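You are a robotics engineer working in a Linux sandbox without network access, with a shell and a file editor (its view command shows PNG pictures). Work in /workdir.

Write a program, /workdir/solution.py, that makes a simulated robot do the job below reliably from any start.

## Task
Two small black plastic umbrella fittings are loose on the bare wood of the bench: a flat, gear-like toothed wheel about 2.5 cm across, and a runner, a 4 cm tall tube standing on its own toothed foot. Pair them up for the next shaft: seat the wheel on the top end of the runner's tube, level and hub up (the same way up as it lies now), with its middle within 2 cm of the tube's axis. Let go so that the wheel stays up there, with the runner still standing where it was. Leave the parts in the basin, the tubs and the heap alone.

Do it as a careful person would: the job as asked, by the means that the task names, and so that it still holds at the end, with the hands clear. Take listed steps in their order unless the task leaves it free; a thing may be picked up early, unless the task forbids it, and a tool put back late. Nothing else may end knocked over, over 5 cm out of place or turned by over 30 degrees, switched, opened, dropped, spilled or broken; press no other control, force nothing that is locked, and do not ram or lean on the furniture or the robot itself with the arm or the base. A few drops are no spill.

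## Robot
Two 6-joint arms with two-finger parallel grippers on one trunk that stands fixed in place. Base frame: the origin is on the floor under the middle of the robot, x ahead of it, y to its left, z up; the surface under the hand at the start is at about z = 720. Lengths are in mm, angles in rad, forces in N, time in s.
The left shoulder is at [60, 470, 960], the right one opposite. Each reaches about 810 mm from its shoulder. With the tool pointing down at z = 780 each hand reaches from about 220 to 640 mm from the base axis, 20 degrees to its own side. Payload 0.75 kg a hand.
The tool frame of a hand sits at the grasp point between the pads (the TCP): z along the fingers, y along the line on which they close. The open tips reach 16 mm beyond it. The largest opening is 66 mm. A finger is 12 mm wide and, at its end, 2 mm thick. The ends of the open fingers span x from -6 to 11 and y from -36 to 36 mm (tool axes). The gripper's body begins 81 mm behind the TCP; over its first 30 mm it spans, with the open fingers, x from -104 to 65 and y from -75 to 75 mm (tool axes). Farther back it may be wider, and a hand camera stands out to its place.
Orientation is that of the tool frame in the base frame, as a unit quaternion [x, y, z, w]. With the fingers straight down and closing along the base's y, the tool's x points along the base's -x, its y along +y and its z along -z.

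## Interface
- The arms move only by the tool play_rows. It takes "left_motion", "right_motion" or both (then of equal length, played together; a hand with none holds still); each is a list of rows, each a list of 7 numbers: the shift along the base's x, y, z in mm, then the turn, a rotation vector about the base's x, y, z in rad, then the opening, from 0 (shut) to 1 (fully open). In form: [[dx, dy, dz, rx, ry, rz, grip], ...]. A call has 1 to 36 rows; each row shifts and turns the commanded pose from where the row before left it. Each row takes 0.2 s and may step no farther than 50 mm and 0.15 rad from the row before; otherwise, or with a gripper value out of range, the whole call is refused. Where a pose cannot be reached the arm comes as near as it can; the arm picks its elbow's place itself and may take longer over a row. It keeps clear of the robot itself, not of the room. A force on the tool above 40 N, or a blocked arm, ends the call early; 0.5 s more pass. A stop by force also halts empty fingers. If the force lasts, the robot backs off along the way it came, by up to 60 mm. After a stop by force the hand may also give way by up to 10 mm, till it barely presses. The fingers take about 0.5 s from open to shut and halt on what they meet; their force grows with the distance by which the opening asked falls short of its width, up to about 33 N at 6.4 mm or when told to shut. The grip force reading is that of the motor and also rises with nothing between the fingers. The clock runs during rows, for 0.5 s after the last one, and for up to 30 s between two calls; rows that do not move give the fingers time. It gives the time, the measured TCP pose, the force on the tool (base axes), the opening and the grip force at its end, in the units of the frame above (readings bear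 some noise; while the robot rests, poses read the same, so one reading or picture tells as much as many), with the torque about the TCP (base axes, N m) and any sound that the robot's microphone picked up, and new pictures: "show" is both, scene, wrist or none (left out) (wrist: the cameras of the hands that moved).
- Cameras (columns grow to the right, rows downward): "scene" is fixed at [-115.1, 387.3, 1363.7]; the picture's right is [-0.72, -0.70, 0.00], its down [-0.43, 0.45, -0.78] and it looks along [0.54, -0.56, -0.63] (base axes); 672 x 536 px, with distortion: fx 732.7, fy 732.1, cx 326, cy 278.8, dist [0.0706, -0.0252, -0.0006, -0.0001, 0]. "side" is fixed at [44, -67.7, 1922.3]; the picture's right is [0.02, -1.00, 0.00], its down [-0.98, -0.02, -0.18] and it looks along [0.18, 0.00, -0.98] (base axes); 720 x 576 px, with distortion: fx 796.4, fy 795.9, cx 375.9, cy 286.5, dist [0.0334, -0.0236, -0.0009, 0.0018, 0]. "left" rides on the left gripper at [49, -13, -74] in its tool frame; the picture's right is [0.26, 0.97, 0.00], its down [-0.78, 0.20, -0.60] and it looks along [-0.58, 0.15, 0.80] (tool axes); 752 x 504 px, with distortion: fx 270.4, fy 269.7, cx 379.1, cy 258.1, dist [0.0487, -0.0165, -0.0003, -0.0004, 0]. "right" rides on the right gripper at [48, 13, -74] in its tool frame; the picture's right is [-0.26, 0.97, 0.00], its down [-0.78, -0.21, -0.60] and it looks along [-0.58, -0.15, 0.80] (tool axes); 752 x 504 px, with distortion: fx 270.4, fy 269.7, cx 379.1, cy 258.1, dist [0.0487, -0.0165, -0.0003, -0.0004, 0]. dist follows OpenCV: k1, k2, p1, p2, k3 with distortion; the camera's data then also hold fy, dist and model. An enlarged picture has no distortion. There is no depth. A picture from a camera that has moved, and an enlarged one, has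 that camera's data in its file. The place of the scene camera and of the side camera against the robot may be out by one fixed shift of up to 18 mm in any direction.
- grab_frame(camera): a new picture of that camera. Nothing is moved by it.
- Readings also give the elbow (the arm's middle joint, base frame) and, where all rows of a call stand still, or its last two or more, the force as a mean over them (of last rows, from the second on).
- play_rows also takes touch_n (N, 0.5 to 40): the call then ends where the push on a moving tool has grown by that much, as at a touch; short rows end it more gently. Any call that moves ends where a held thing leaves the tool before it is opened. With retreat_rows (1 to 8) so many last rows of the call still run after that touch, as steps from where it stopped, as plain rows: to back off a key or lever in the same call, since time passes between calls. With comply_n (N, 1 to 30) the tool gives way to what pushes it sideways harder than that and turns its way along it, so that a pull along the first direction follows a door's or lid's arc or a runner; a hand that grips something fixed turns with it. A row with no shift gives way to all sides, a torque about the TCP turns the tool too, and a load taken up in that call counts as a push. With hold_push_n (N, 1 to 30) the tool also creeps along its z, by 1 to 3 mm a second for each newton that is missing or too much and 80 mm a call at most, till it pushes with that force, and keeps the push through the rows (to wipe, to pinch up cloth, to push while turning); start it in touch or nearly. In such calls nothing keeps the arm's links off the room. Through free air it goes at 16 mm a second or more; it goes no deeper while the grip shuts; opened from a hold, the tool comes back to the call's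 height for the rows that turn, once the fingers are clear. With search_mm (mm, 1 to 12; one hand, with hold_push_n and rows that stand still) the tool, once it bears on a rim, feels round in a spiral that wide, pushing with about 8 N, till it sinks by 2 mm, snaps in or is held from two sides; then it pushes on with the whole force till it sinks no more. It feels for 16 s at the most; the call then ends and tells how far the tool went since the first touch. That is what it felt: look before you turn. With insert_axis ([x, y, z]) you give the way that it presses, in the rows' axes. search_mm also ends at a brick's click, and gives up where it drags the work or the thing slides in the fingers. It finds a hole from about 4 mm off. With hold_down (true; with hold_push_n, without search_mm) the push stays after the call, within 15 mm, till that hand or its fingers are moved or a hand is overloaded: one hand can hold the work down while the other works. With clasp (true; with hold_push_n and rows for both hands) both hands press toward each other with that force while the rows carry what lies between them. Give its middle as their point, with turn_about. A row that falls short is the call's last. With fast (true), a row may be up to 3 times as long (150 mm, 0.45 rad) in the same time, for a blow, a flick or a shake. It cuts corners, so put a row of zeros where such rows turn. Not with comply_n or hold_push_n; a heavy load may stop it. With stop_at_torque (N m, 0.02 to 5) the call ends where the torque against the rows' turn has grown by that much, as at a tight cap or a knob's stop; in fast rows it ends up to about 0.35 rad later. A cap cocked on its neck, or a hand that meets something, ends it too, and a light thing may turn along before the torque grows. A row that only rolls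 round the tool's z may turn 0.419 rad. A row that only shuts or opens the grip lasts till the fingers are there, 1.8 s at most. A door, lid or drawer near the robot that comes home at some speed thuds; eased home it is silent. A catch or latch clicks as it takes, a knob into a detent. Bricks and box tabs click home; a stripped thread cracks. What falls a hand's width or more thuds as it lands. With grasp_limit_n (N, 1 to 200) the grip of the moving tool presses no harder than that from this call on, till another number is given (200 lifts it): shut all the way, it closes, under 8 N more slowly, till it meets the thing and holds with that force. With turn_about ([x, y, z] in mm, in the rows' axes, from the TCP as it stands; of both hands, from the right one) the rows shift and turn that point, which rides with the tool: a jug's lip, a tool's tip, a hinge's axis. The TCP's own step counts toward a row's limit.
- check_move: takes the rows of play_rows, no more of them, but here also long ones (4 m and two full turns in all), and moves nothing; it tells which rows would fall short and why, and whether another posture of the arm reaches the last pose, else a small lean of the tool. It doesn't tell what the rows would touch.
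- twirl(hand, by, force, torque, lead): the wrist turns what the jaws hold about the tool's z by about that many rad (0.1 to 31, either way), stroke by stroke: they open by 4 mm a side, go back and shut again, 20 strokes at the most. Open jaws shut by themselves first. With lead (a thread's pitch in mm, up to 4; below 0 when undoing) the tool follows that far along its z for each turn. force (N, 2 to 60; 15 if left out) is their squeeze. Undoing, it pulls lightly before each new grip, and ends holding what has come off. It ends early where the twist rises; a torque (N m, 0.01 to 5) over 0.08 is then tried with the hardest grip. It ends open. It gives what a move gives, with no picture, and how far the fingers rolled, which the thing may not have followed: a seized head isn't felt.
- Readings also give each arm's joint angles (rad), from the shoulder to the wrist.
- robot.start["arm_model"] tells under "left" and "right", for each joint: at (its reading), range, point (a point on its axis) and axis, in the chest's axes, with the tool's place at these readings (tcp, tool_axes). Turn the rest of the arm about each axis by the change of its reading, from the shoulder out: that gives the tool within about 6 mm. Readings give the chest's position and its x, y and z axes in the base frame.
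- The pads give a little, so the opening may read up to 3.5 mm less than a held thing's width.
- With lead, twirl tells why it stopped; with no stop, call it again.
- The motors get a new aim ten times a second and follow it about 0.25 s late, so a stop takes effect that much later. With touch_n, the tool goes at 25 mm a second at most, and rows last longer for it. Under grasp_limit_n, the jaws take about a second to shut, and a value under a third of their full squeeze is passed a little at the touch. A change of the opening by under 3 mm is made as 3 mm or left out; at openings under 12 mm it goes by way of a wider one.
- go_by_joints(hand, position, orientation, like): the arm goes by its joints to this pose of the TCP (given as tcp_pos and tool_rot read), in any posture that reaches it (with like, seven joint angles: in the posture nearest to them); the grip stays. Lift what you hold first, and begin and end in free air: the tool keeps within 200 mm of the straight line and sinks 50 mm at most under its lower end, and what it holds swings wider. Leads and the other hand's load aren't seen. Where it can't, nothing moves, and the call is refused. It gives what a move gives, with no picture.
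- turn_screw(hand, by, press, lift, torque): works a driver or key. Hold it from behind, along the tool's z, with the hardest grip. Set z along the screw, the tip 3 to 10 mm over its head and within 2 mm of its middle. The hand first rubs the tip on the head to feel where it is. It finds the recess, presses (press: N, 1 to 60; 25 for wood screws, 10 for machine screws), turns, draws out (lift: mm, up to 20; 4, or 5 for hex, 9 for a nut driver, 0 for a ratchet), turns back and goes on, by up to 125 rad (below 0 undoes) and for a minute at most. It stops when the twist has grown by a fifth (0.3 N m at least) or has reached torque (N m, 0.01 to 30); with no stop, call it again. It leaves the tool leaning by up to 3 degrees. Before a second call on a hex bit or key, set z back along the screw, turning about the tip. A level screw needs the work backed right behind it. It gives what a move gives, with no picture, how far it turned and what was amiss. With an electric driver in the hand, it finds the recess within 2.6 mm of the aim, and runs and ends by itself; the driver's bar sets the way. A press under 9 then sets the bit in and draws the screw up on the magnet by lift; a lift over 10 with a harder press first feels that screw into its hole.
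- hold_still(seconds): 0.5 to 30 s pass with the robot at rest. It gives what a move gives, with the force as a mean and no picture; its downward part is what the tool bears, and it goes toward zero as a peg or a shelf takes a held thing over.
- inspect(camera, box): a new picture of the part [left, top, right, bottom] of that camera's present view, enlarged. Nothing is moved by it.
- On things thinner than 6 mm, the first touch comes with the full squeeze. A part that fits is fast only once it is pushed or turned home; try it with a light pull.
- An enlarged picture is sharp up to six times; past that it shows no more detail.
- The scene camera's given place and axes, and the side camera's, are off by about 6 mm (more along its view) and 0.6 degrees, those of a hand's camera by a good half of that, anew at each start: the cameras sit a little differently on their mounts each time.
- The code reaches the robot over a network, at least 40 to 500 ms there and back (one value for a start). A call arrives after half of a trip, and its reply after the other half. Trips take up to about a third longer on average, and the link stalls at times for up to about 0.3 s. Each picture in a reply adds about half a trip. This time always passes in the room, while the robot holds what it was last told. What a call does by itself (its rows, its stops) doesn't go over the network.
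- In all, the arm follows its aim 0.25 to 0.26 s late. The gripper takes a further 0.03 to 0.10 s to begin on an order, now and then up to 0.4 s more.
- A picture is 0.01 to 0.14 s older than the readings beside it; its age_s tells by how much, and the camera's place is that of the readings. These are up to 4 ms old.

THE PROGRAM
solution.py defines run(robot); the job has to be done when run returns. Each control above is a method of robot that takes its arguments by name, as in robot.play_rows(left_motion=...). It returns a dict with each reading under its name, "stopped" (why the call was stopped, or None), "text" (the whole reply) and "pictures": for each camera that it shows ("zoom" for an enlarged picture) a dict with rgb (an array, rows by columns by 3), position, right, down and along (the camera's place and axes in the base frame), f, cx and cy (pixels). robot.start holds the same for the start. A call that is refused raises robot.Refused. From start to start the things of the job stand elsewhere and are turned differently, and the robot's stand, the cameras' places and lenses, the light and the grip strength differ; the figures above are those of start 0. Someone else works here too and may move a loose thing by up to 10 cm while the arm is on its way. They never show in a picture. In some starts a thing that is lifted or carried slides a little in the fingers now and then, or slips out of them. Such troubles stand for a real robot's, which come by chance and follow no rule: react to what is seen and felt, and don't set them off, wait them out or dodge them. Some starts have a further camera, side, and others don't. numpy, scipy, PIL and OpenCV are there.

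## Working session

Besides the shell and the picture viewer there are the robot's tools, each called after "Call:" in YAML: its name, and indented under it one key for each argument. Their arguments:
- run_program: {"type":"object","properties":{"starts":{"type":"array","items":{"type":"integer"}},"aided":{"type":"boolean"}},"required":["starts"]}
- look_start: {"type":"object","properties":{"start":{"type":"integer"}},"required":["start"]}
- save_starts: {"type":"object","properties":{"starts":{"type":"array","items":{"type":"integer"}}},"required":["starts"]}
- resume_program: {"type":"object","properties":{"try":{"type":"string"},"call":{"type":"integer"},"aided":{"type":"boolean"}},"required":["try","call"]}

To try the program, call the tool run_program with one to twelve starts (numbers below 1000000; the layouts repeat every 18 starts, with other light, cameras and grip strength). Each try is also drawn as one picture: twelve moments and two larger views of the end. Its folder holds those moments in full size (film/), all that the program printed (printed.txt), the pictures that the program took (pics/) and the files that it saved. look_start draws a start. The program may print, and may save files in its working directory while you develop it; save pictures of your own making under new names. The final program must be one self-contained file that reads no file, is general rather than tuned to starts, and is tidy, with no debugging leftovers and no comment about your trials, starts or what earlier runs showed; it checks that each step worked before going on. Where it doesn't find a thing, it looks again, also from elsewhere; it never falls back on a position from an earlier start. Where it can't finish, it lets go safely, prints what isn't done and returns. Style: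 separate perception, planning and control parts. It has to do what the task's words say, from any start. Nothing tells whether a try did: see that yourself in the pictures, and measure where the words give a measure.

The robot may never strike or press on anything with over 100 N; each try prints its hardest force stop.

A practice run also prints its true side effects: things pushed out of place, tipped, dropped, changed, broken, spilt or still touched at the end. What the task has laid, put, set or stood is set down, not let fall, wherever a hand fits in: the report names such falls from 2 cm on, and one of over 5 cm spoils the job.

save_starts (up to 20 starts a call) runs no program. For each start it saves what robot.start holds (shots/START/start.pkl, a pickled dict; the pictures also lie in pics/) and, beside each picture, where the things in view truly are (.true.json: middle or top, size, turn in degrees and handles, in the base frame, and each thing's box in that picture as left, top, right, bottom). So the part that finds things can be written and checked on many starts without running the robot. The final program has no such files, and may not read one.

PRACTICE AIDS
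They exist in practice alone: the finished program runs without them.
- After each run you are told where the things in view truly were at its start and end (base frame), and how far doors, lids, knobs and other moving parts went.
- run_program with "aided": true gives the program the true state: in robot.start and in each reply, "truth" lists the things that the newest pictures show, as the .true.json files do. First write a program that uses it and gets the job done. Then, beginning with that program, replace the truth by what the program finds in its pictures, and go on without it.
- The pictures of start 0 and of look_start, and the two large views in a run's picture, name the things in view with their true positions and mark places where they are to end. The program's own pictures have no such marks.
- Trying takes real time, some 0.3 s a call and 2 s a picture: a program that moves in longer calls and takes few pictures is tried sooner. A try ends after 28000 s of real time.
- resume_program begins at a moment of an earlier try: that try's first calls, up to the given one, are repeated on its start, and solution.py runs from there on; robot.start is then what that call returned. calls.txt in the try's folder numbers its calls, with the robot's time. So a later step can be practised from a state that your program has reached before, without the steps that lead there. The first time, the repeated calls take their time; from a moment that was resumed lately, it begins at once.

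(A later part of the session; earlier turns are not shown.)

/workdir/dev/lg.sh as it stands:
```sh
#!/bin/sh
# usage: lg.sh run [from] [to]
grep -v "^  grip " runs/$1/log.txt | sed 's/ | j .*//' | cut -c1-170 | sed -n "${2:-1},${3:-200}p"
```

Call:
run_program:
  starts: [1,5,7,12]
  aided: true

```text
start 1: the program ran to its end; ended at 164 s after 121 calls; force stops 0; side effects: fallen notch0 tipped; picture: runs/018_start1/film.png
truly, at the start (base frame, mm): fallen notch middle [309.0, 212.0, 726.0], turned -18.0 degrees; upright runner in the heap middle [364.0, 74.0, 742.0], turned 75.0 degrees; stretcher middle [478.0, -11.0, 721.0], turned to 0.0 degrees (shut 0.0, open 165.0); stretcher middle [496.0, -15.0, 721.0], turned to 0.0 degrees (shut 0.0, open 165.0); stretcher middle [512.0, -19.0, 721.0], turned to 0.0 degrees (shut 0.0, open 165.0); stretcher middle [530.0, -11.0, 721.0], turned to 0.0 degrees (shut 0.0, open 165.0); umbrella rib middle [475.0, 133.0, 721.0], turned -90.0 degrees; umbrella rib middle [493.0, 129.0, 721.0], turned -90.0 degrees; stretcher middle [546.0, -15.0, 721.0], turned to 0.0 degrees (shut 0.0, open 165.0); umbrella rib middle [509.0, 125.0, 721.0], turned -90.0 degrees; stretcher middle [564.0, -19.0, 721.0], turned to 0.0 degrees (shut 0.0, open 165.0); umbrella rib middle [527.0, 133.0, 721.0], turned -90.0 degrees; stretcher middle [580.0, -11.0, 721.0], turned to 0.0 degrees (shut 0.0, open 165.0); umbrella rib middle [543.0, 129.0, 721.0], turned -90.0 degrees; umbrella rib middle [561.0, 125.0, 721.0], turned -90.0 degrees; stretcher middle [598.0, -15.0, 721.0], turned to 0.0 degrees (shut 0.0, open 165.0)
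truly, at the end (base frame, mm): fallen notch middle [364.0, 71.0, 770.0], turned -74.0 degrees; upright runner in the heap middle [364.0, 70.0, 742.0], turned 75.0 degrees; spare end of the tie wire of the set middle [256.0, 452.0, 721.0], turned -175.0 degrees; handle of the blue end nippers middle [504.0, -443.0, 725.0], turned to 15.0 degrees (shut 0.0, open 15.0); spare end of the tie wire of the set middle [239.0, 450.0, 721.0], turned to -0.0 degrees (shut -130.0, open 130.0); blue end nippers middle [522.0, -450.0, 725.0], turned -118.0 degrees; spare end of the tie wire of the set middle [223.0, 449.0, 721.0], turned to -0.0 degrees (shut -130.0, open 130.0); umbrella handle middle [637.0, 390.0, 732.0], turned -177.0 degrees; green tub middle [670.0, -390.0, 753.0], turned -90.0 degrees; yellow tub middle [670.0, -520.0, 753.0], turned -90.0 degrees; umbrella rib middle [475.0, 133.0, 721.0], turned -90.0 degrees; umbrella rib middle [493.0, 129.0, 721.0], turned -90.0 degrees; threaded umbrella rib middle [287.0, 722.0, 722.0], turned 95.0 degrees; threaded umbrella rib middle [282.0, 721.0, 722.0], turned 95.0 degrees; threaded umbrella rib middle [277.0, 721.0, 722.0], turned 95.0 degrees; umbrella rib middle [509.0, 125.0, 721.0], turned -90.0 degrees
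truly, parts that move: stretcher turns from 0 (shut) to 165 (open) degrees: 0 at the start, 0 to 0 on the way, 0 at the end; stretcher turns from 0 (shut) to 165 (open) degrees: 0 at the start, 0 to 0 on the way, 0 at the end; stretcher turns from 0 (shut) to 165 (open) degrees: 0 at the start, 0 to 0 on the way, 0 at the end; stretcher turns from 0 (shut) to 165 (open) degrees: 0 at the start, 0 to 0 on the way, 0 at the end; stretcher turns from 0 (shut) to 165 (open) degrees: 0 at the start, 0 to 0 on the way, 0 at the end; stretcher turns from 0 (shut) to 165 (open) degrees: 0 at the start, 0 to 0 on the way, 0 at the end; stretcher turns from 0 (shut) to 165 (open) degrees: 0 at the start, 0 to 0 on the way, 0 at the end; stretcher turns from 0 (shut) to 165 (open) degrees: 0 at the start, 0 to 0 on the way, 0 at the end
plan left tilt 24 cost 1.0 swivel -75 [293.5 208.9 720. ] lean 0 lt 24 [348.2  66.  720. ] clutter 0
DROP at [351.9  93.8 840.8] lean 22
plan left tilt 15 cost 6.4 swivel 30 [344.9  81.  731.8] lean 161 lt 146 [366.1  74.1 719. ] clutter 0
lay left tilt 33 cost 60.1 swivel 14 [348.  216.  733.1] lean 180
plan left tilt 18 cost 0.9 swivel 75 [352.9 211.6 716.1] lean 0 lt 18 [367.1  74.7 720.2] clutter 0
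 seated? False [-7.   2.8 11.5] 6.6 deg q 0.42 0.26
 seated? True [-2.2  0.8  1.1] 0.4 deg q 0.45 0.48
The wheel is seated on the runner.
calls 121 time 163.4

start 5: the program ran to its end; ended at 65 s after 61 calls; force stops 0; side effects: none; picture: runs/018_start5/film.png
truly, at the start (base frame, mm): fallen notch middle [434.0, 4.0, 726.0], turned -102.0 degrees; upright runner in the heap middle [392.0, -170.0, 742.0], turned 122.0 degrees; umbrella rib middle [575.0, 84.0, 721.0], turned -90.0 degrees; umbrella rib middle [593.0, 80.0, 721.0], turned -90.0 degrees; umbrella rib middle [609.0, 76.0, 721.0], turned -90.0 degrees; stretcher middle [578.0, -61.0, 721.0], turned to 0.0 degrees (shut 0.0, open 165.0); umbrella rib middle [627.0, 84.0, 721.0], turned -90.0 degrees; stretcher middle [596.0, -65.0, 721.0], turned to 0.0 degrees (shut 0.0, open 165.0); umbrella rib middle [643.0, 80.0, 721.0], turned -90.0 degrees; stretcher middle [612.0, -69.0, 721.0], turned to 0.0 degrees (shut 0.0, open 165.0); umbrella rib middle [661.0, 76.0, 721.0], turned -90.0 degrees; stretcher middle [630.0, -61.0, 721.0], turned to 0.0 degrees (shut 0.0, open 165.0); umbrella rib middle [677.0, 84.0, 721.0], turned -90.0 degrees; stretcher middle [646.0, -65.0, 721.0], turned to 0.0 degrees (shut 0.0, open 165.0); handle of the blue end nippers middle [604.0, -493.0, 725.0], turned to 15.0 degrees (shut 0.0, open 15.0); umbrella rib middle [695.0, 80.0, 721.0], turned -90.0 degrees
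truly, at the end (base frame, mm): fallen notch middle [391.0, -169.0, 770.0], turned -155.0 degrees; upright runner in the heap middle [392.0, -170.0, 742.0], turned 123.0 degrees; spare end of the tie wire of the set middle [356.0, 402.0, 721.0], turned -175.0 degrees; spare end of the tie wire of the set middle [339.0, 400.0, 721.0], turned to -0.0 degrees (shut -130.0, open 130.0); spare end of the tie wire of the set middle [323.0, 399.0, 721.0], turned to -0.0 degrees (shut -130.0, open 130.0); handle of the blue end nippers middle [604.0, -493.0, 725.0], turned to 15.0 degrees (shut 0.0, open 15.0); threaded umbrella rib middle [358.0, 669.0, 722.0], turned 95.0 degrees; threaded umbrella rib middle [353.0, 669.0, 722.0], turned 95.0 degrees; threaded umbrella rib middle [363.0, 670.0, 722.0], turned 95.0 degrees; threaded umbrella rib middle [367.0, 670.0, 722.0], turned 95.0 degrees; threaded umbrella rib middle [372.0, 671.0, 722.0], turned 95.0 degrees; threaded umbrella rib middle [377.0, 671.0, 722.0], turned 95.0 degrees; threaded umbrella rib middle [382.0, 672.0, 722.0], turned 95.0 degrees; threaded umbrella rib middle [387.0, 672.0, 722.0], turned 95.0 degrees; blue end nippers middle [622.0, -500.0, 725.0], turned -118.0 degrees; umbrella handle middle [737.0, 341.0, 732.0], turned -177.0 degrees
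truly, parts that move: stretcher turns from 0 (shut) to 165 (open) degrees: 0 at the start, 0 to 0 on the way, 0 at the end; stretcher turns from 0 (shut) to 165 (open) degrees: 0 at the start, 0 to 0 on the way, 0 at the end; stretcher turns from 0 (shut) to 165 (open) degrees: 0 at the start, 0 to 0 on the way, 0 at the end; stretcher turns from 0 (shut) to 165 (open) degrees: 0 at the start, 0 to 0 on the way, 0 at the end; stretcher turns from 0 (shut) to 165 (open) degrees: 0 at the start, 0 to 0 on the way, 0 at the end; handle of the blue end nippers turns from 0 (shut) to 15 (open) degrees: 15 at the start, 15 to 15 on the way, 15 at the end; spare end of the tie wire of the set turns from -130 (shut) to 130 (open) degrees: -0 at the start, -0 to -0 on the way, -0 at the end; spare end of the tie wire of the set turns from -130 (shut) to 130 (open) degrees: -0 at the start, -0 to -0 on the way, -0 at the end
plan right tilt 24 cost 0.6 swivel -15 [438.2   9.9 720. ] lean 0 lt 24 [ 393.8 -167.5  720. ] clutter 0
DROP at [433.8   6.  802.4] lean 1
plan right tilt 24 cost 0.7 swivel -15 [434.3   6.  715.8] lean 0 lt 24 [ 393.8 -167.5  720. ] clutter 0
 seated? True [-1.2  0.7  0.6] 0.1 deg q 0.59 0.51
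 seated? True [-1.7  0.2 -1.4] 0.6 deg q 0.58 0.50
The wheel is seated on the runner.
calls 61 time 64.7

start 7: the program ran to its end; ended at 94 s after 75 calls; force stops 0; side effects: none; picture: runs/018_start7/film.png
truly, at the start (base frame, mm): fallen notch middle [338.0, 82.0, 726.0], turned -60.0 degrees; upright runner in the heap middle [411.0, -251.0, 742.0], turned -64.0 degrees; umbrella rib middle [475.0, 33.0, 721.0], turned -90.0 degrees; umbrella rib middle [493.0, 29.0, 721.0], turned -90.0 degrees; umbrella rib middle [509.0, 25.0, 721.0], turned -90.0 degrees; umbrella rib middle [527.0, 33.0, 721.0], turned -90.0 degrees; umbrella rib middle [543.0, 29.0, 721.0], turned -90.0 degrees; white tub middle [700.0, -360.0, 753.0], turned -90.0 degrees; handle of the blue end nippers middle [504.0, -543.0, 725.0], turned to 15.0 degrees (shut 0.0, open 15.0); umbrella rib middle [561.0, 25.0, 721.0], turned -90.0 degrees; stretcher middle [512.0, -119.0, 721.0], turned to 0.0 degrees (shut 0.0, open 165.0); green tub middle [670.0, -490.0, 753.0], turned -90.0 degrees; stretcher middle [478.0, -111.0, 721.0], turned to 0.0 degrees (shut 0.0, open 165.0); blue end nippers middle [522.0, -550.0, 725.0], turned -118.0 degrees; stretcher middle [496.0, -115.0, 721.0], turned to 0.0 degrees (shut 0.0, open 165.0); umbrella rib middle [577.0, 33.0, 721.0], turned -90.0 degrees
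truly, at the end (base frame, mm): fallen notch middle [412.0, -252.0, 770.0], turned -151.0 degrees; upright runner in the heap middle [412.0, -251.0, 742.0], turned -64.0 degrees; spare end of the tie wire of the set middle [256.0, 352.0, 721.0], turned -175.0 degrees; spare end of the long tie wire middle [475.0, -296.0, 720.0], turned to -0.0 degrees (shut -130.0, open 130.0); spare end of the tie wire of the set middle [239.0, 350.0, 721.0], turned to -0.0 degrees (shut -130.0, open 130.0); spare end of the long tie wire middle [475.0, -279.0, 720.0], turned to 0.0 degrees (shut -130.0, open 130.0); handle of the blue end nippers middle [504.0, -543.0, 725.0], turned to 15.0 degrees (shut 0.0, open 15.0); spare end of the tie wire of the set middle [223.0, 349.0, 721.0], turned to -0.0 degrees (shut -130.0, open 130.0); spare end of the long tie wire middle [495.0, -279.0, 720.0], turned to 0.0 degrees (shut -130.0, open 130.0); spare end of the long tie wire middle [515.0, -279.0, 720.0], turned to 0.0 degrees (shut -130.0, open 130.0); blue end nippers middle [522.0, -550.0, 725.0], turned -118.0 degrees; threaded umbrella rib middle [287.0, 622.0, 722.0], turned 95.0 degrees; threaded umbrella rib middle [282.0, 621.0, 722.0], turned 95.0 degrees; threaded umbrella rib middle [277.0, 621.0, 722.0], turned 95.0 degrees; threaded umbrella rib middle [273.0, 621.0, 722.0], turned 95.0 degrees; threaded umbrella rib middle [268.0, 620.0, 722.0], turned 95.0 degrees
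truly, parts that move: handle of the blue end nippers turns from 0 (shut) to 15 (open) degrees: 15 at the start, 15 to 15 on the way, 15 at the end; stretcher turns from 0 (shut) to 165 (open) degrees: 0 at the start, 0 to 0 on the way, 0 at the end; stretcher turns from 0 (shut) to 165 (open) degrees: 0 at the start, 0 to 0 on the way, 0 at the end; stretcher turns from 0 (shut) to 165 (open) degrees: 0 at the start, 0 to 0 on the way, 0 at the end; stretcher turns from 0 (shut) to 165 (open) degrees: 0 at the start, 0 to 0 on the way, 0 at the end; stretcher turns from 0 (shut) to 165 (open) degrees: 0 at the start, 0 to 0 on the way, 0 at the end; spare end of the tie wire of the set turns from -130 (shut) to 130 (open) degrees: -0 at the start, -0 to -0 on the way, -0 at the end; spare end of the tie wire of the set turns from -130 (shut) to 130 (open) degrees: -0 at the start, -0 to -0 on the way, -0 at the end
plan right tilt 24 cost 0.7 swivel -0 [335.1  80.6 720. ] lean 0 lt 24 [ 413.3 -253.4  720. ] clutter 0
DROP at [331.6  87.9 799.8] lean 1
plan right tilt 24 cost 1.1 swivel -0 [332.7  90.4 716.8] lean 0 lt 24 [ 413.3 -253.4  720. ] clutter 0
 seated? True [-1.3 -0.1  0.4] 0.4 deg q 0.55 0.50
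 seated? True [-0.4 -1.4 -2. ] 0.7 deg q 0.58 0.48
The wheel is seated on the runner.
calls 75 time 94.0

start 12: the program ran to its end; ended at 78 s after 63 calls; force stops 0; side effects: none; picture: runs/018_start12/film.png
truly, at the start (base frame, mm): fallen notch middle [424.0, 80.0, 726.0], turned 111.0 degrees; upright runner in the heap middle [499.0, -180.0, 742.0], turned 51.0 degrees; stretcher middle [578.0, -111.0, 721.0], turned to 0.0 degrees (shut 0.0, open 165.0); stretcher middle [596.0, -115.0, 721.0], turned to 0.0 degrees (shut 0.0, open 165.0); stretcher middle [612.0, -119.0, 721.0], turned to 0.0 degrees (shut 0.0, open 165.0); stretcher middle [630.0, -111.0, 721.0], turned to 0.0 degrees (shut 0.0, open 165.0); umbrella rib middle [575.0, 33.0, 721.0], turned -90.0 degrees; stretcher middle [646.0, -115.0, 721.0], turned to 0.0 degrees (shut 0.0, open 165.0); umbrella rib middle [593.0, 29.0, 721.0], turned -90.0 degrees; stretcher middle [664.0, -119.0, 721.0], turned to 0.0 degrees (shut 0.0, open 165.0); umbrella rib middle [609.0, 25.0, 721.0], turned -90.0 degrees; umbrella rib middle [627.0, 33.0, 721.0], turned -90.0 degrees; stretcher middle [680.0, -111.0, 721.0], turned to 0.0 degrees (shut 0.0, open 165.0); umbrella rib middle [643.0, 29.0, 721.0], turned -90.0 degrees; stretcher middle [698.0, -115.0, 721.0], turned to 0.0 degrees (shut 0.0, open 165.0); umbrella rib middle [661.0, 25.0, 721.0], turned -90.0 degrees
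truly, at the end (base frame, mm): fallen notch middle [499.0, -180.0, 770.0], turned 133.0 degrees; upright runner in the heap middle [499.0, -180.0, 742.0], turned 51.0 degrees; threaded umbrella rib middle [363.0, 620.0, 722.0], turned 95.0 degrees; threaded umbrella rib middle [358.0, 619.0, 722.0], turned 95.0 degrees; threaded umbrella rib middle [368.0, 620.0, 722.0], turned 95.0 degrees; threaded umbrella rib middle [353.0, 619.0, 722.0], turned 95.0 degrees; threaded umbrella rib middle [373.0, 621.0, 722.0], turned 95.0 degrees; threaded umbrella rib middle [377.0, 621.0, 722.0], turned 95.0 degrees; threaded umbrella rib middle [382.0, 621.0, 722.0], turned 95.0 degrees; threaded umbrella rib middle [387.0, 622.0, 722.0], turned 95.0 degrees; handle of the blue end nippers middle [604.0, -543.0, 725.0], turned to 15.0 degrees (shut 0.0, open 15.0); blue end nippers middle [622.0, -550.0, 725.0], turned -118.0 degrees; stretcher middle [360.0, 764.0, 724.0], turned to -0.0 degrees (shut 0.0, open 165.0); stretcher middle [365.0, 765.0, 724.0], turned to -0.0 degrees (shut 0.0, open 165.0); stretcher middle [370.0, 765.0, 724.0], turned to -0.0 degrees (shut 0.0, open 165.0); stretcher middle [375.0, 765.0, 724.0], turned to -0.0 degrees (shut 0.0, open 165.0)
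truly, parts that move: stretcher turns from 0 (shut) to 165 (open) degrees: 0 at the start, 0 to 0 on the way, 0 at the end; stretcher turns from 0 (shut) to 165 (open) degrees: 0 at the start, 0 to 0 on the way, 0 at the end; stretcher turns from 0 (shut) to 165 (open) degrees: 0 at the start, 0 to 0 on the way, 0 at the end; stretcher turns from 0 (shut) to 165 (open) degrees: 0 at the start, 0 to 0 on the way, 0 at the end; stretcher turns from 0 (shut) to 165 (open) degrees: 0 at the start, 0 to 0 on the way, 0 at the end; stretcher turns from 0 (shut) to 165 (open) degrees: 0 at the start, 0 to 0 on the way, 0 at the end; stretcher turns from 0 (shut) to 165 (open) degrees: 0 at the start, 0 to 0 on the way, 0 at the end; stretcher turns from 0 (shut) to 165 (open) degrees: 0 at the start, 0 to 0 on the way, 0 at the end
plan right tilt 30 cost 2.7 swivel 0 [420.9  76.1 720. ] lean 0 lt 30 [ 496.  -188.7  720. ] clutter 0
DROP at [417.1  86.6 796.7] lean 1
plan right tilt 30 cost 3.4 swivel 0 [419.   88.8 720.1] lean 0 lt 30 [ 496.  -188.7  720. ] clutter 0
 seated? True [-0.2 -0.7  0.1] 0.4 deg q 0.56 0.53
 seated? True [-0.8 -1.6 -1. ] 0.2 deg q 0.56 0.46
The wheel is seated on the runner.
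calls 63 time 78.0
```

```bash
cd /workdir && grep -n "DROP" runs/018_start1/log.txt; dev/lg.sh 018_start1 1 400 | awk '/DROP/{f=1} f' | grep -v "^ move" | cut -c1-140 | head -120
```

```text
36:DROP at [351.9  93.8 840.8] lean 22
DROP at [351.9  93.8 840.8] lean 22
 grip call 28 t 41.0 [(40.2, 0.1), (65.9, 0.1)]
   TRUTH fallen notch ([345.0, 81.0, 728.0], 161)
 grip call 29 t 43.1 [(0.0, 16.6), (65.9, 0.0)]
 grip call 30 t 44.2 [(36.0, 0.1), (65.9, 0.0)]
  [15] find_ runner q 0.15 at [155.8  93.6 664.6] d [-41.7  -7.  -55.4] lean 1.3 px/mm 3.8 0.3s
  [16] find_ wheel q 0.11 at [186.7  95.5 705.3] d [-10.8  -5.  -14.7] lean 1.9 px/mm 4.5 0.2s
  [17] _ff wheel q 0.00 at [197.5 100.5 720. ] d [0. 0. 0.] lean 0.0 px/mm 4.8 1.9s
  [18] find_ runner q 0.52 at [369.2  73.2 719.5] d [20.  -5.7 -0.5] lean 1.5 px/mm 4.9 0.3s
  [19] find_ wheel q 0.32 at [348.7  78.8 720.7] d [-0.4 -0.1  0.7] lean 0.9 px/mm 4.9 0.2s
  [20] _ff wheel q 0.58 at [347.6  80.2 731.7] d [-1.5  1.3 11.7] lean 159.8 px/mm 5.2 2.1s
  [21] fit_e runner q 0.48 at [348.   81.4 735.1] d [0.4 1.2 3.4] lean 160.5 px/mm 5.3 0.1s
plan left tilt 15 cost 6.4 swivel 30 [344.9  81.  731.8] lean 161 lt 146 [366.1  74.1 719. ] clutter 0
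 sweep left to [362.1  73.2 807.5] n 22 miss [-2.1  0.1 19.5] [ 0.4  0.4 -0.6]
 grip call 35 t 56.7 [(36.0, 0.0), (65.9, 0.1)]
  [22] fit_e wheel q 0.57 at [346.1  83.  733.2] d [1.3 2.  1.4] lean 161.6 px/mm 9.3 0.1s
  [23] find_ runner q 0.48 at [367.1  75.9 720. ] d [ 1.1  0.4 -0. ] lean 0.5 px/mm 5.8 0.2s
  [24] fit_e wheel q 0.28 at [369.1  76.3 709.4] d [  2.    0.5 -10.6] lean 2.0 px/mm 5.5 0.1s
  [25] fit_e wheel q 0.56 at [345.8  82.3 733.5] d [-0.3 -0.7  0.3] lean 161.5 px/mm 10.6 0.1s
  [26] find_ runner q 0.49 at [367.   74.8 720.2] d [ 1.1 -0.1  0.2] lean 0.1 px/mm 5.4 0.3s
  [27] fit_e wheel q 0.30 at [369.   74.9 712.8] d [ 2.   0.1 -7.4] lean 1.1 px/mm 5.2 0.1s
  [28] fit_e wheel q 0.54 at [345.7  82.5 733.6] d [-0.1  0.2  0.2] lean 161.2 px/mm 10.9 0.1s
  [29] fit_e wheel q 0.52 at [345.6  82.6 733.3] d [-0.1  0.  -0.3] lean 161.5 px/mm 10.9 0.1s
  [30] fit_e wheel q 0.52 at [345.5  82.5 733.6] d [-0.1 -0.1  0.3] lean 161.3 px/mm 11.0 0.1s
 grip call 49 t 70.4 [(23.0, 19.3), (65.9, 0.0)]
  [31] track wheel q 0.53 at [345.4  82.5 733.6] d [-0.3  0.5  0.6] lean 161.6 px/mm 11.1 0.1s
lay left tilt 33 cost 60.1 swivel 14 [348.  216.  733.1] lean 180
   TRUTH fallen notch ([345.0, 81.0, 788.0], 162)
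   TRUTH fallen notch ([362.0, 204.0, 805.0], 178)
 sweep left to [377.3 199.7 806. ] n 8 miss [-5.6  0.9  7.8] [ 1.5  1.7 -0.1]
   TRUTH fallen notch ([347.0, 212.0, 762.0], 179)
   TRUTH fallen notch ([347.0, 213.0, 740.0], 179)
   TRUTH fallen notch ([347.0, 213.0, 736.0], 179)
   TRUTH fallen notch ([348.0, 213.0, 733.0], 179)
   TRUTH fallen notch ([348.0, 214.0, 729.0], 179)
   TRUTH fallen notch ([348.0, 213.0, 727.0], 179)
 grip call 62 t 88.7 [(35.4, 0.1), (65.9, 0.0)]
   TRUTH fallen notch ([348.0, 213.0, 726.0], 180)
  [32] find_ runner q 0.34 at [350.4 215.5 725.1] d [-0.9 -0.   5.1] lean 1.8 px/mm 5.6 0.3s
  [33] find_ wheel q 0.53 at [350.  216.8 716.5] d [-1.3  1.2 -3.5] lean 4.0 px/mm 5.4 0.2s
  [34] fit_e runner q 0.39 at [350.3 215.8 725.5] d [ 0.3 -1.   8.9] lean 3.3 px/mm 5.6 0.1s
plan left tilt 18 cost 0.9 swivel 75 [352.9 211.6 716.1] lean 0 lt 18 [367.1  74.7 720.2] clutter 0
 sweep left to [340.9 203.7 803.8] n 16 miss [-1.   0.6 17.8] [ 0.6  0.7 -0. ]
 grip call 67 t 98.4 [(36.2, 0.0), (65.9, 0.1)]
  [35] fit_e wheel q 0.12 at [352.  209.4 721. ] d [-0.8 -2.2  4.8] lean 0.3 px/mm 10.0 0.1s
  [36] find_ wheel q 0.38 at [356.  206.1 722.9] d [ 3.2 -5.5  6.7] lean 5.1 px/mm 10.0 0.2s
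  [37] fit_e runner q 0.27 at [352.7 203.4 729.9] d [-3.3 -2.7  7. ] lean 5.0 px/mm 10.5 0.1s
  [38] find_ runner q 0.15 at [351.3 211.7 727. ] d [-2.7 -2.6  7. ] lean 1.6 px/mm 5.2 0.3s
  [39] fit_e wheel q 0.38 at [352.2 213.8 723.5] d [-2.2 -0.9  0.4] lean 0.6 px/mm 10.1 0.1s
  [40] find_ wheel q 0.38 at [352.2 213.8 723.5] d [-2.2 -0.9  0.4] lean 0.6 px/mm 10.1 0.2s
  [41] fit_e runner q 0.25 at [349.5 211.3 728.9] d [-2.7 -2.6  5.4] lean 0.6 px/mm 10.6 0.1s
  [42] find_ runner q 0.25 at [350.4 211.6 728.8] d [-1.8 -2.   8.8] lean 1.6 px/mm 5.2 0.3s
  [43] fit_e wheel q 0.35 at [351.5 213.9 723.7] d [-1.  -0.5  0.2] lean 0.3 px/mm 10.3 0.1s
  [44] find_ wheel q 0.35 at [351.5 213.9 723.7] d [-1.  -0.5  0.2] lean 0.3 px/mm 10.3 0.2s
  [45] fit_e runner q 0.26 at [349.1 211.5 727.6] d [-2.4 -2.4  3.8] lean 0.4 px/mm 10.8 0.1s
  [46] fit_e wheel q 0.34 at [351.  213.6 724.2] d [-0.3 -0.3  0.4] lean 0.3 px/mm 10.4 0.1s
  [47] find_ wheel q 0.34 at [351.  213.6 724.2] d [-0.3 -0.3  0.4] lean 0.3 px/mm 10.4 0.2s
  [48] fit_e runner q 0.27 at [348.6 211.2 727.5] d [-2.4 -2.4  3.3] lean 0.3 px/mm 10.9 0.1s
  [49] fit_e wheel q 0.34 at [351.  213.4 724.5] d [-0.1 -0.3  0.4] lean 0.1 px/mm 10.5 0.1s
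  [50] find_ wheel q 0.18 at [353.8 216.3 719.4] d [ 2.8  2.6 -4.8] lean 0.4 px/mm 9.9 0.2s
  [51] fit_e runner q 0.28 at [348.6 211.1 727.3] d [-2.4 -2.3  2.7] lean 0.3 px/mm 11.0 0.1s
 grip call 81 t 112.7 [(23.2, 19.3), (65.9, 0.1)]
   TRUTH fallen notch ([348.0, 214.0, 727.0], 180)
   TRUTH fallen notch ([347.0, 215.0, 727.0], 180)
  [52] track wheel q 0.33 at [350.3 214.5 724.8] d [-0.8  1.3  0.7] lean 0.3 px/mm 10.5 0.9s
   TRUTH fallen notch ([348.0, 212.0, 795.0], 179)
   TRUTH fallen notch ([364.0, 79.0, 808.0], 180)
 sweep left to [366.   74.9 804.8] n 13 miss [-1.2  3.8 20.6] [1.  0.6 0.2]
  [53] track wheel q 0.36 at [365.5  78.9 805.6] d [-0.3  0.1 -3. ] lean 1.5 px/mm 10.3 0.9s
   TRUTH fallen notch ([364.0, 78.0, 808.0], 180)
  [54] fit_e runner q 0.56 at [366.8  75.3 720.2] d [-0.4  0.6  0. ] lean 0.9 px/mm 7.3 0.1s
   TRUTH fallen notch ([362.0, 76.0, 781.0], 179)
  [55] track wheel q 0.34 at [364.2  75.4 779. ] d [ 0. -0. -0.] lean 0.4 px/mm 10.5 0.9s
  [56] fit_e runner q 0.52 at [366.3  72.5 721.2] d [ 0.  -1.3  0.9] lean 0.3 px/mm 7.0 0.1s
   TRUTH fallen notch ([364.0, 74.0, 773.0], 179)
   TRUTH fallen notch ([364.0, 73.0, 773.0], 179)
  [57] track wheel q 0.34 at [366.   72.7 770.5] d [ 0.1 -0.  -0.1] lean 0.3 px/mm 10.5 1.0s
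   TRUTH fallen notch ([365.0, 73.0, 773.0], 179)
  [58] fit_e runner q 0.45 at [364.7  73.5 721.1] d [-1.7  0.7 -0. ] lean 2.9 px/mm 7.1 0.1s
   TRUTH fallen notch ([364.0, 73.0, 772.0], 178)
  [59] track wheel q 0.34 at [366.9  72.8 770. ] d [ 0. -0. -0.] lean 0.1 px/mm 10.5 0.9s
   TRUTH fallen notch ([365.0, 73.0, 772.0], 178)
  [60] fit_e runner q 0.49 at [369.1  73.  720.6] d [ 1.   0.3 -0.6] lean 2.8 px/mm 6.9 0.1s
   TRUTH fallen notch ([367.0, 72.0, 775.0], 178)
  [61] track wheel q 0.34 at [369.2  71.4 772.9] d [ 0. -0. -0.] lean 0.6 px/mm 10.5 0.9s
  [62] fit_e runner q 0.53 at [366.   72.4 720.2] d [ 0.3 -1.1 -0.2] lean 0.3 px/mm 7.0 0.1s
   TRUTH fallen notch ([364.0, 75.0, 770.0], 179)
  [63] track wheel q 0.34 at [365.3  73.9 767.9] d [-0.  0.  0.] lean 0.5 px/mm 10.5 0.9s
  [64] fit_e runner q 0.51 at [366.   73.1 720.9] d [-0.2  0.4  0.7] lean 0.2 px/mm 7.0 0.1s
   TRUTH fallen notch ([366.0, 71.0, 771.0], 178)
   TRUTH upright runner ([365.0, 72.0, 742.0], 4)
   TRUTH fallen notch ([366.0, 71.0, 771.0], 179)
  [65] track wheel q 0.34 at [367.1  70.6 768.5] d [-0.  0. -0.] lean 0.2 px/mm 10.5 0.9s
   TRUTH fallen notch ([365.0, 72.0, 770.0], 179)
   TRUTH upright runner ([365.0, 72.0, 742.0], 3)
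  [66] fit_e runner q 0.51 at [366.3  71.7 721.4] d [ 0.5 -1.3  0.4] lean 2.6 px/mm 6.9 0.1s
   TRUTH fallen notch ([365.0, 71.0, 770.0], 178)
   TRUTH upright runner ([365.0, 72.0, 742.0], 2)
  [67] track wheel q 0.34 at [367.6  69.5 768.1] d [-0.  0.  0.] lean 0.9 px/mm 10.5 0.9s
   TRUTH upright runner ([365.0, 71.0, 742.0], 2)
  [68] fit_e runner q 0.52 at [368.3  68.8 721.1] d [ 0.6 -0.2 -0.3] lean 0.7 px/mm 6.9 0.1s
   TRUTH fallen notch ([368.0, 69.0, 770.0], 175)
   TRUTH upright runner ([366.0, 70.0, 742.0], 5)
  [69] track wheel q 0.34 at [369.5  67.4 768.2] d [-0.5  0.3  0.5] lean 4.3 px/mm 10.6 1.0s
  [70] fit_e runner q 0.50 at [367.3  68.3 721.3] d [-0.2 -0.7  0.2] lean 3.5 px/mm 6.9 0.1s
   TRUTH fallen notch ([370.0, 67.0, 770.0], 172)
   TRUTH upright runner ([367.0, 69.0, 742.0], 8)
  [71] track wheel q 0.33 at [372.9  64.4 768.2] d [-0.3  0.2  0.3] lean 4.1 px/mm 10.7 1.0s
   TRUTH fallen notch ([370.0, 66.0, 770.0], 172)
  [72] fit_e runner q 0.50 at [370.8  65.4 721.3] d [-0.  -0.9 -0. ] lean 3.3 px/mm 6.8 0.1s
   TRUTH fallen notch ([372.0, 65.0, 770.0], 169)
   TRUTH upright runner ([368.0, 68.0, 742.0], 11)
  [73] track wheel q 0.33 at [374.9  61.9 768.4] d [-0.1  0.1  0.1] lean 2.6 px/mm 10.8 0.8s
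   TRUTH fallen notch ([371.0, 65.0, 770.0], 169)
  [74] fit_e runner q 0.49 at [373.3  62.3 721.4] d [-0.6 -1.  -0. ] lean 2.0 px/mm 6.7 0.1s
 grip call 117 t 155.3 [(36.2, 0.1), (65.9, 0.2)]
   TRUTH fallen notch ([367.0, 69.0, 770.0], 177)
   TRUTH upright runner ([365.0, 70.0, 742.0], 3)
   TRUTH fallen notch ([364.0, 71.0, 770.0], 180)
   TRUTH upright runner ([364.0, 70.0, 742.0], 0)
```

```bash
cd /workdir; ls; ls dev src; wc -l src/*; cat dev/build.sh; cat src/a_head.py
```

```text
dev
pics
runs
shots
solution.py
src
start0
dev:
a.png
an2.py
an_moves.py
b.png
build.sh
cal.py
cal2.pkl
cal2.py
cal3.py
cal4.py
cal5.py
cal6.py
final.py
fing.py
h_drift.py
hooks.py
lg.sh
m_left_0.png
m_left_1.png
m_left_2.png
m_right_0.png
m_right_1.png
m_right_2.png
m_scene_0.png
m_scene_1.png
m_scene_2.png
m_side_0.png
m_side_1.png
m_side_2.png
o_down.txt
o_edge.txt
o_lean.txt
o_up.txt
o_upnear.txt
p1.py
p2.py
p3.py
p4.py
per.py
plat.py
plib.py
plibq.py
plot.py
runner.png
sc_drop.py
sc_gallery.py
show.py
src_v013
src_v016
t_det.py
t_edge.py
t_fall.py
t_fall2.py
t_pair.py
t_plan.py
t_seat.py
t_seat2.py
t_side.py
t_zoom.py
wheel.png

src:
a_head.py
b2_cameras.py
b_perception.py
c_planning.py
d_control.py
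  115 src/a_head.py
  146 src/b2_cameras.py
  499 src/b_perception.py
  260 src/c_planning.py
  356 src/d_control.py
 1376 total
#!/bin/sh
# usage: build.sh [final | SCENARIO]
cd /workdir
cat src/a_head.py src/b_perception.py src/b2_cameras.py src/c_planning.py src/d_control.py > dev/final.py
if [ "$1" = final ]; then cp dev/final.py solution.py
elif [ -n "$1" ]; then cat dev/final.py dev/hooks.py dev/sc_$1.py > solution.py
else cat dev/final.py dev/hooks.py > solution.py; fi
python3 -c "import ast;ast.parse(open('solution.py').read())" && wc -l solution.py
"""Seat the toothed wheel, level and hub up, on the top end of the runner's tube.

The fixed cameras tell roughly where the two fittings are. From there on the
working hand steers by its own camera: edge models of its fingers, the wheel
and the runner are fitted to enlarged pictures, which gives their relative
places however far the arm's own readings are out.

Lengths are in mm and angles in rad.
"""

import functools
import itertools
from dataclasses import dataclass

import cv2
import numpy as np
from scipy.spatial.transform import Rotation

BENCH_Z = 720.0
WORK_AREA = ((180.0, 720.0), (-440.0, 440.0))
SIDES = {"left": 1.0, "right": -1.0}
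UP = np.array([0.0, 0.0, 1.0])


# ---------------------------------------------------------------------------
# Geometry
# ---------------------------------------------------------------------------

def unit(vectors):
    return vectors / (np.linalg.norm(vectors, axis=-1, keepdims=True) + 1e-12)


def turn(rotation_vector):
    return cv2.Rodrigues(np.asarray(rotation_vector, float))[0]


def turn_vector(rotation):
    return Rotation.from_matrix(rotation).as_rotvec()


def lean(axis):
    """The angle between an axis and straight up."""
    return float(np.arccos(np.clip(axis[2], -1.0, 1.0)))


def righting(axis):
    """The smallest rotation that turns an axis straight up."""
    return turn(unit(np.cross(axis, UP)) * lean(axis))


def wrapped(angle):
    return (angle + np.pi) % (2 * np.pi) - np.pi


def ring(radius, z, angles):
    return np.c_[radius * np.cos(angles), radius * np.sin(angles), np.full(len(angles), z)]


def full_circle(count):
    return np.linspace(0.0, 2 * np.pi, count, endpoint=False)


def line_samples(start, end, count):
    """Evenly spread points on a line, and the line's direction at each."""
    shares = (np.arange(count) + 0.5) / count
    return start + np.outer(shares, end - start), np.tile(unit(end - start), (count, 1))


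def stacked(samples):
    return tuple(np.vstack(column) for column in zip(*samples))


class Pose:
    """A rigid placement."""

    def __init__(self, position, rotation=None):
        self.position = np.array(position, float)
        self.rotation = np.eye(3) if rotation is None else np.array(rotation, float)

    def __matmul__(self, other):
        return Pose(self.apply(other.position), self.rotation @ other.rotation)

    @property
    def axis(self):
        return self.rotation[:, 2]

    def apply(self, points):
        return self.position + np.asarray(points) @ self.rotation.T

    def inverse(self):
        return Pose(-self.rotation.T @ self.position, self.rotation.T)

    def shifted(self, shift):
        return Pose(self.position + shift, self.rotation)

    def turned(self, rotation, pivot):
        """This pose, rotated about a point given in its own frame."""
        new = rotation @ self.rotation
        return Pose(self.apply(pivot) - new @ pivot, new)

    def step_to(self, other):
        """The shift and the rotation vector that lead to another pose."""
        return np.r_[other.position - self.position, turn_vector(other.rotation @ self.rotation.T)]

    def stepped(self, step):
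        return Pose(self.position + step[:3], turn(step[3:]) @ self.rotation)

    def way_to(self, other, max_shift, max_turn, least_steps=1):
        """Poses along the straight way to another one, in steps within the limits."""
        step = self.step_to(other)
        shift, swing = np.linalg.norm(step.reshape(2, 3), axis=1)
        count = int(np.ceil(max(shift / max_shift, swing / max_turn, least_steps, 1)))
        return [self.stepped(step * k / count) for k in range(1, count + 1)]
```

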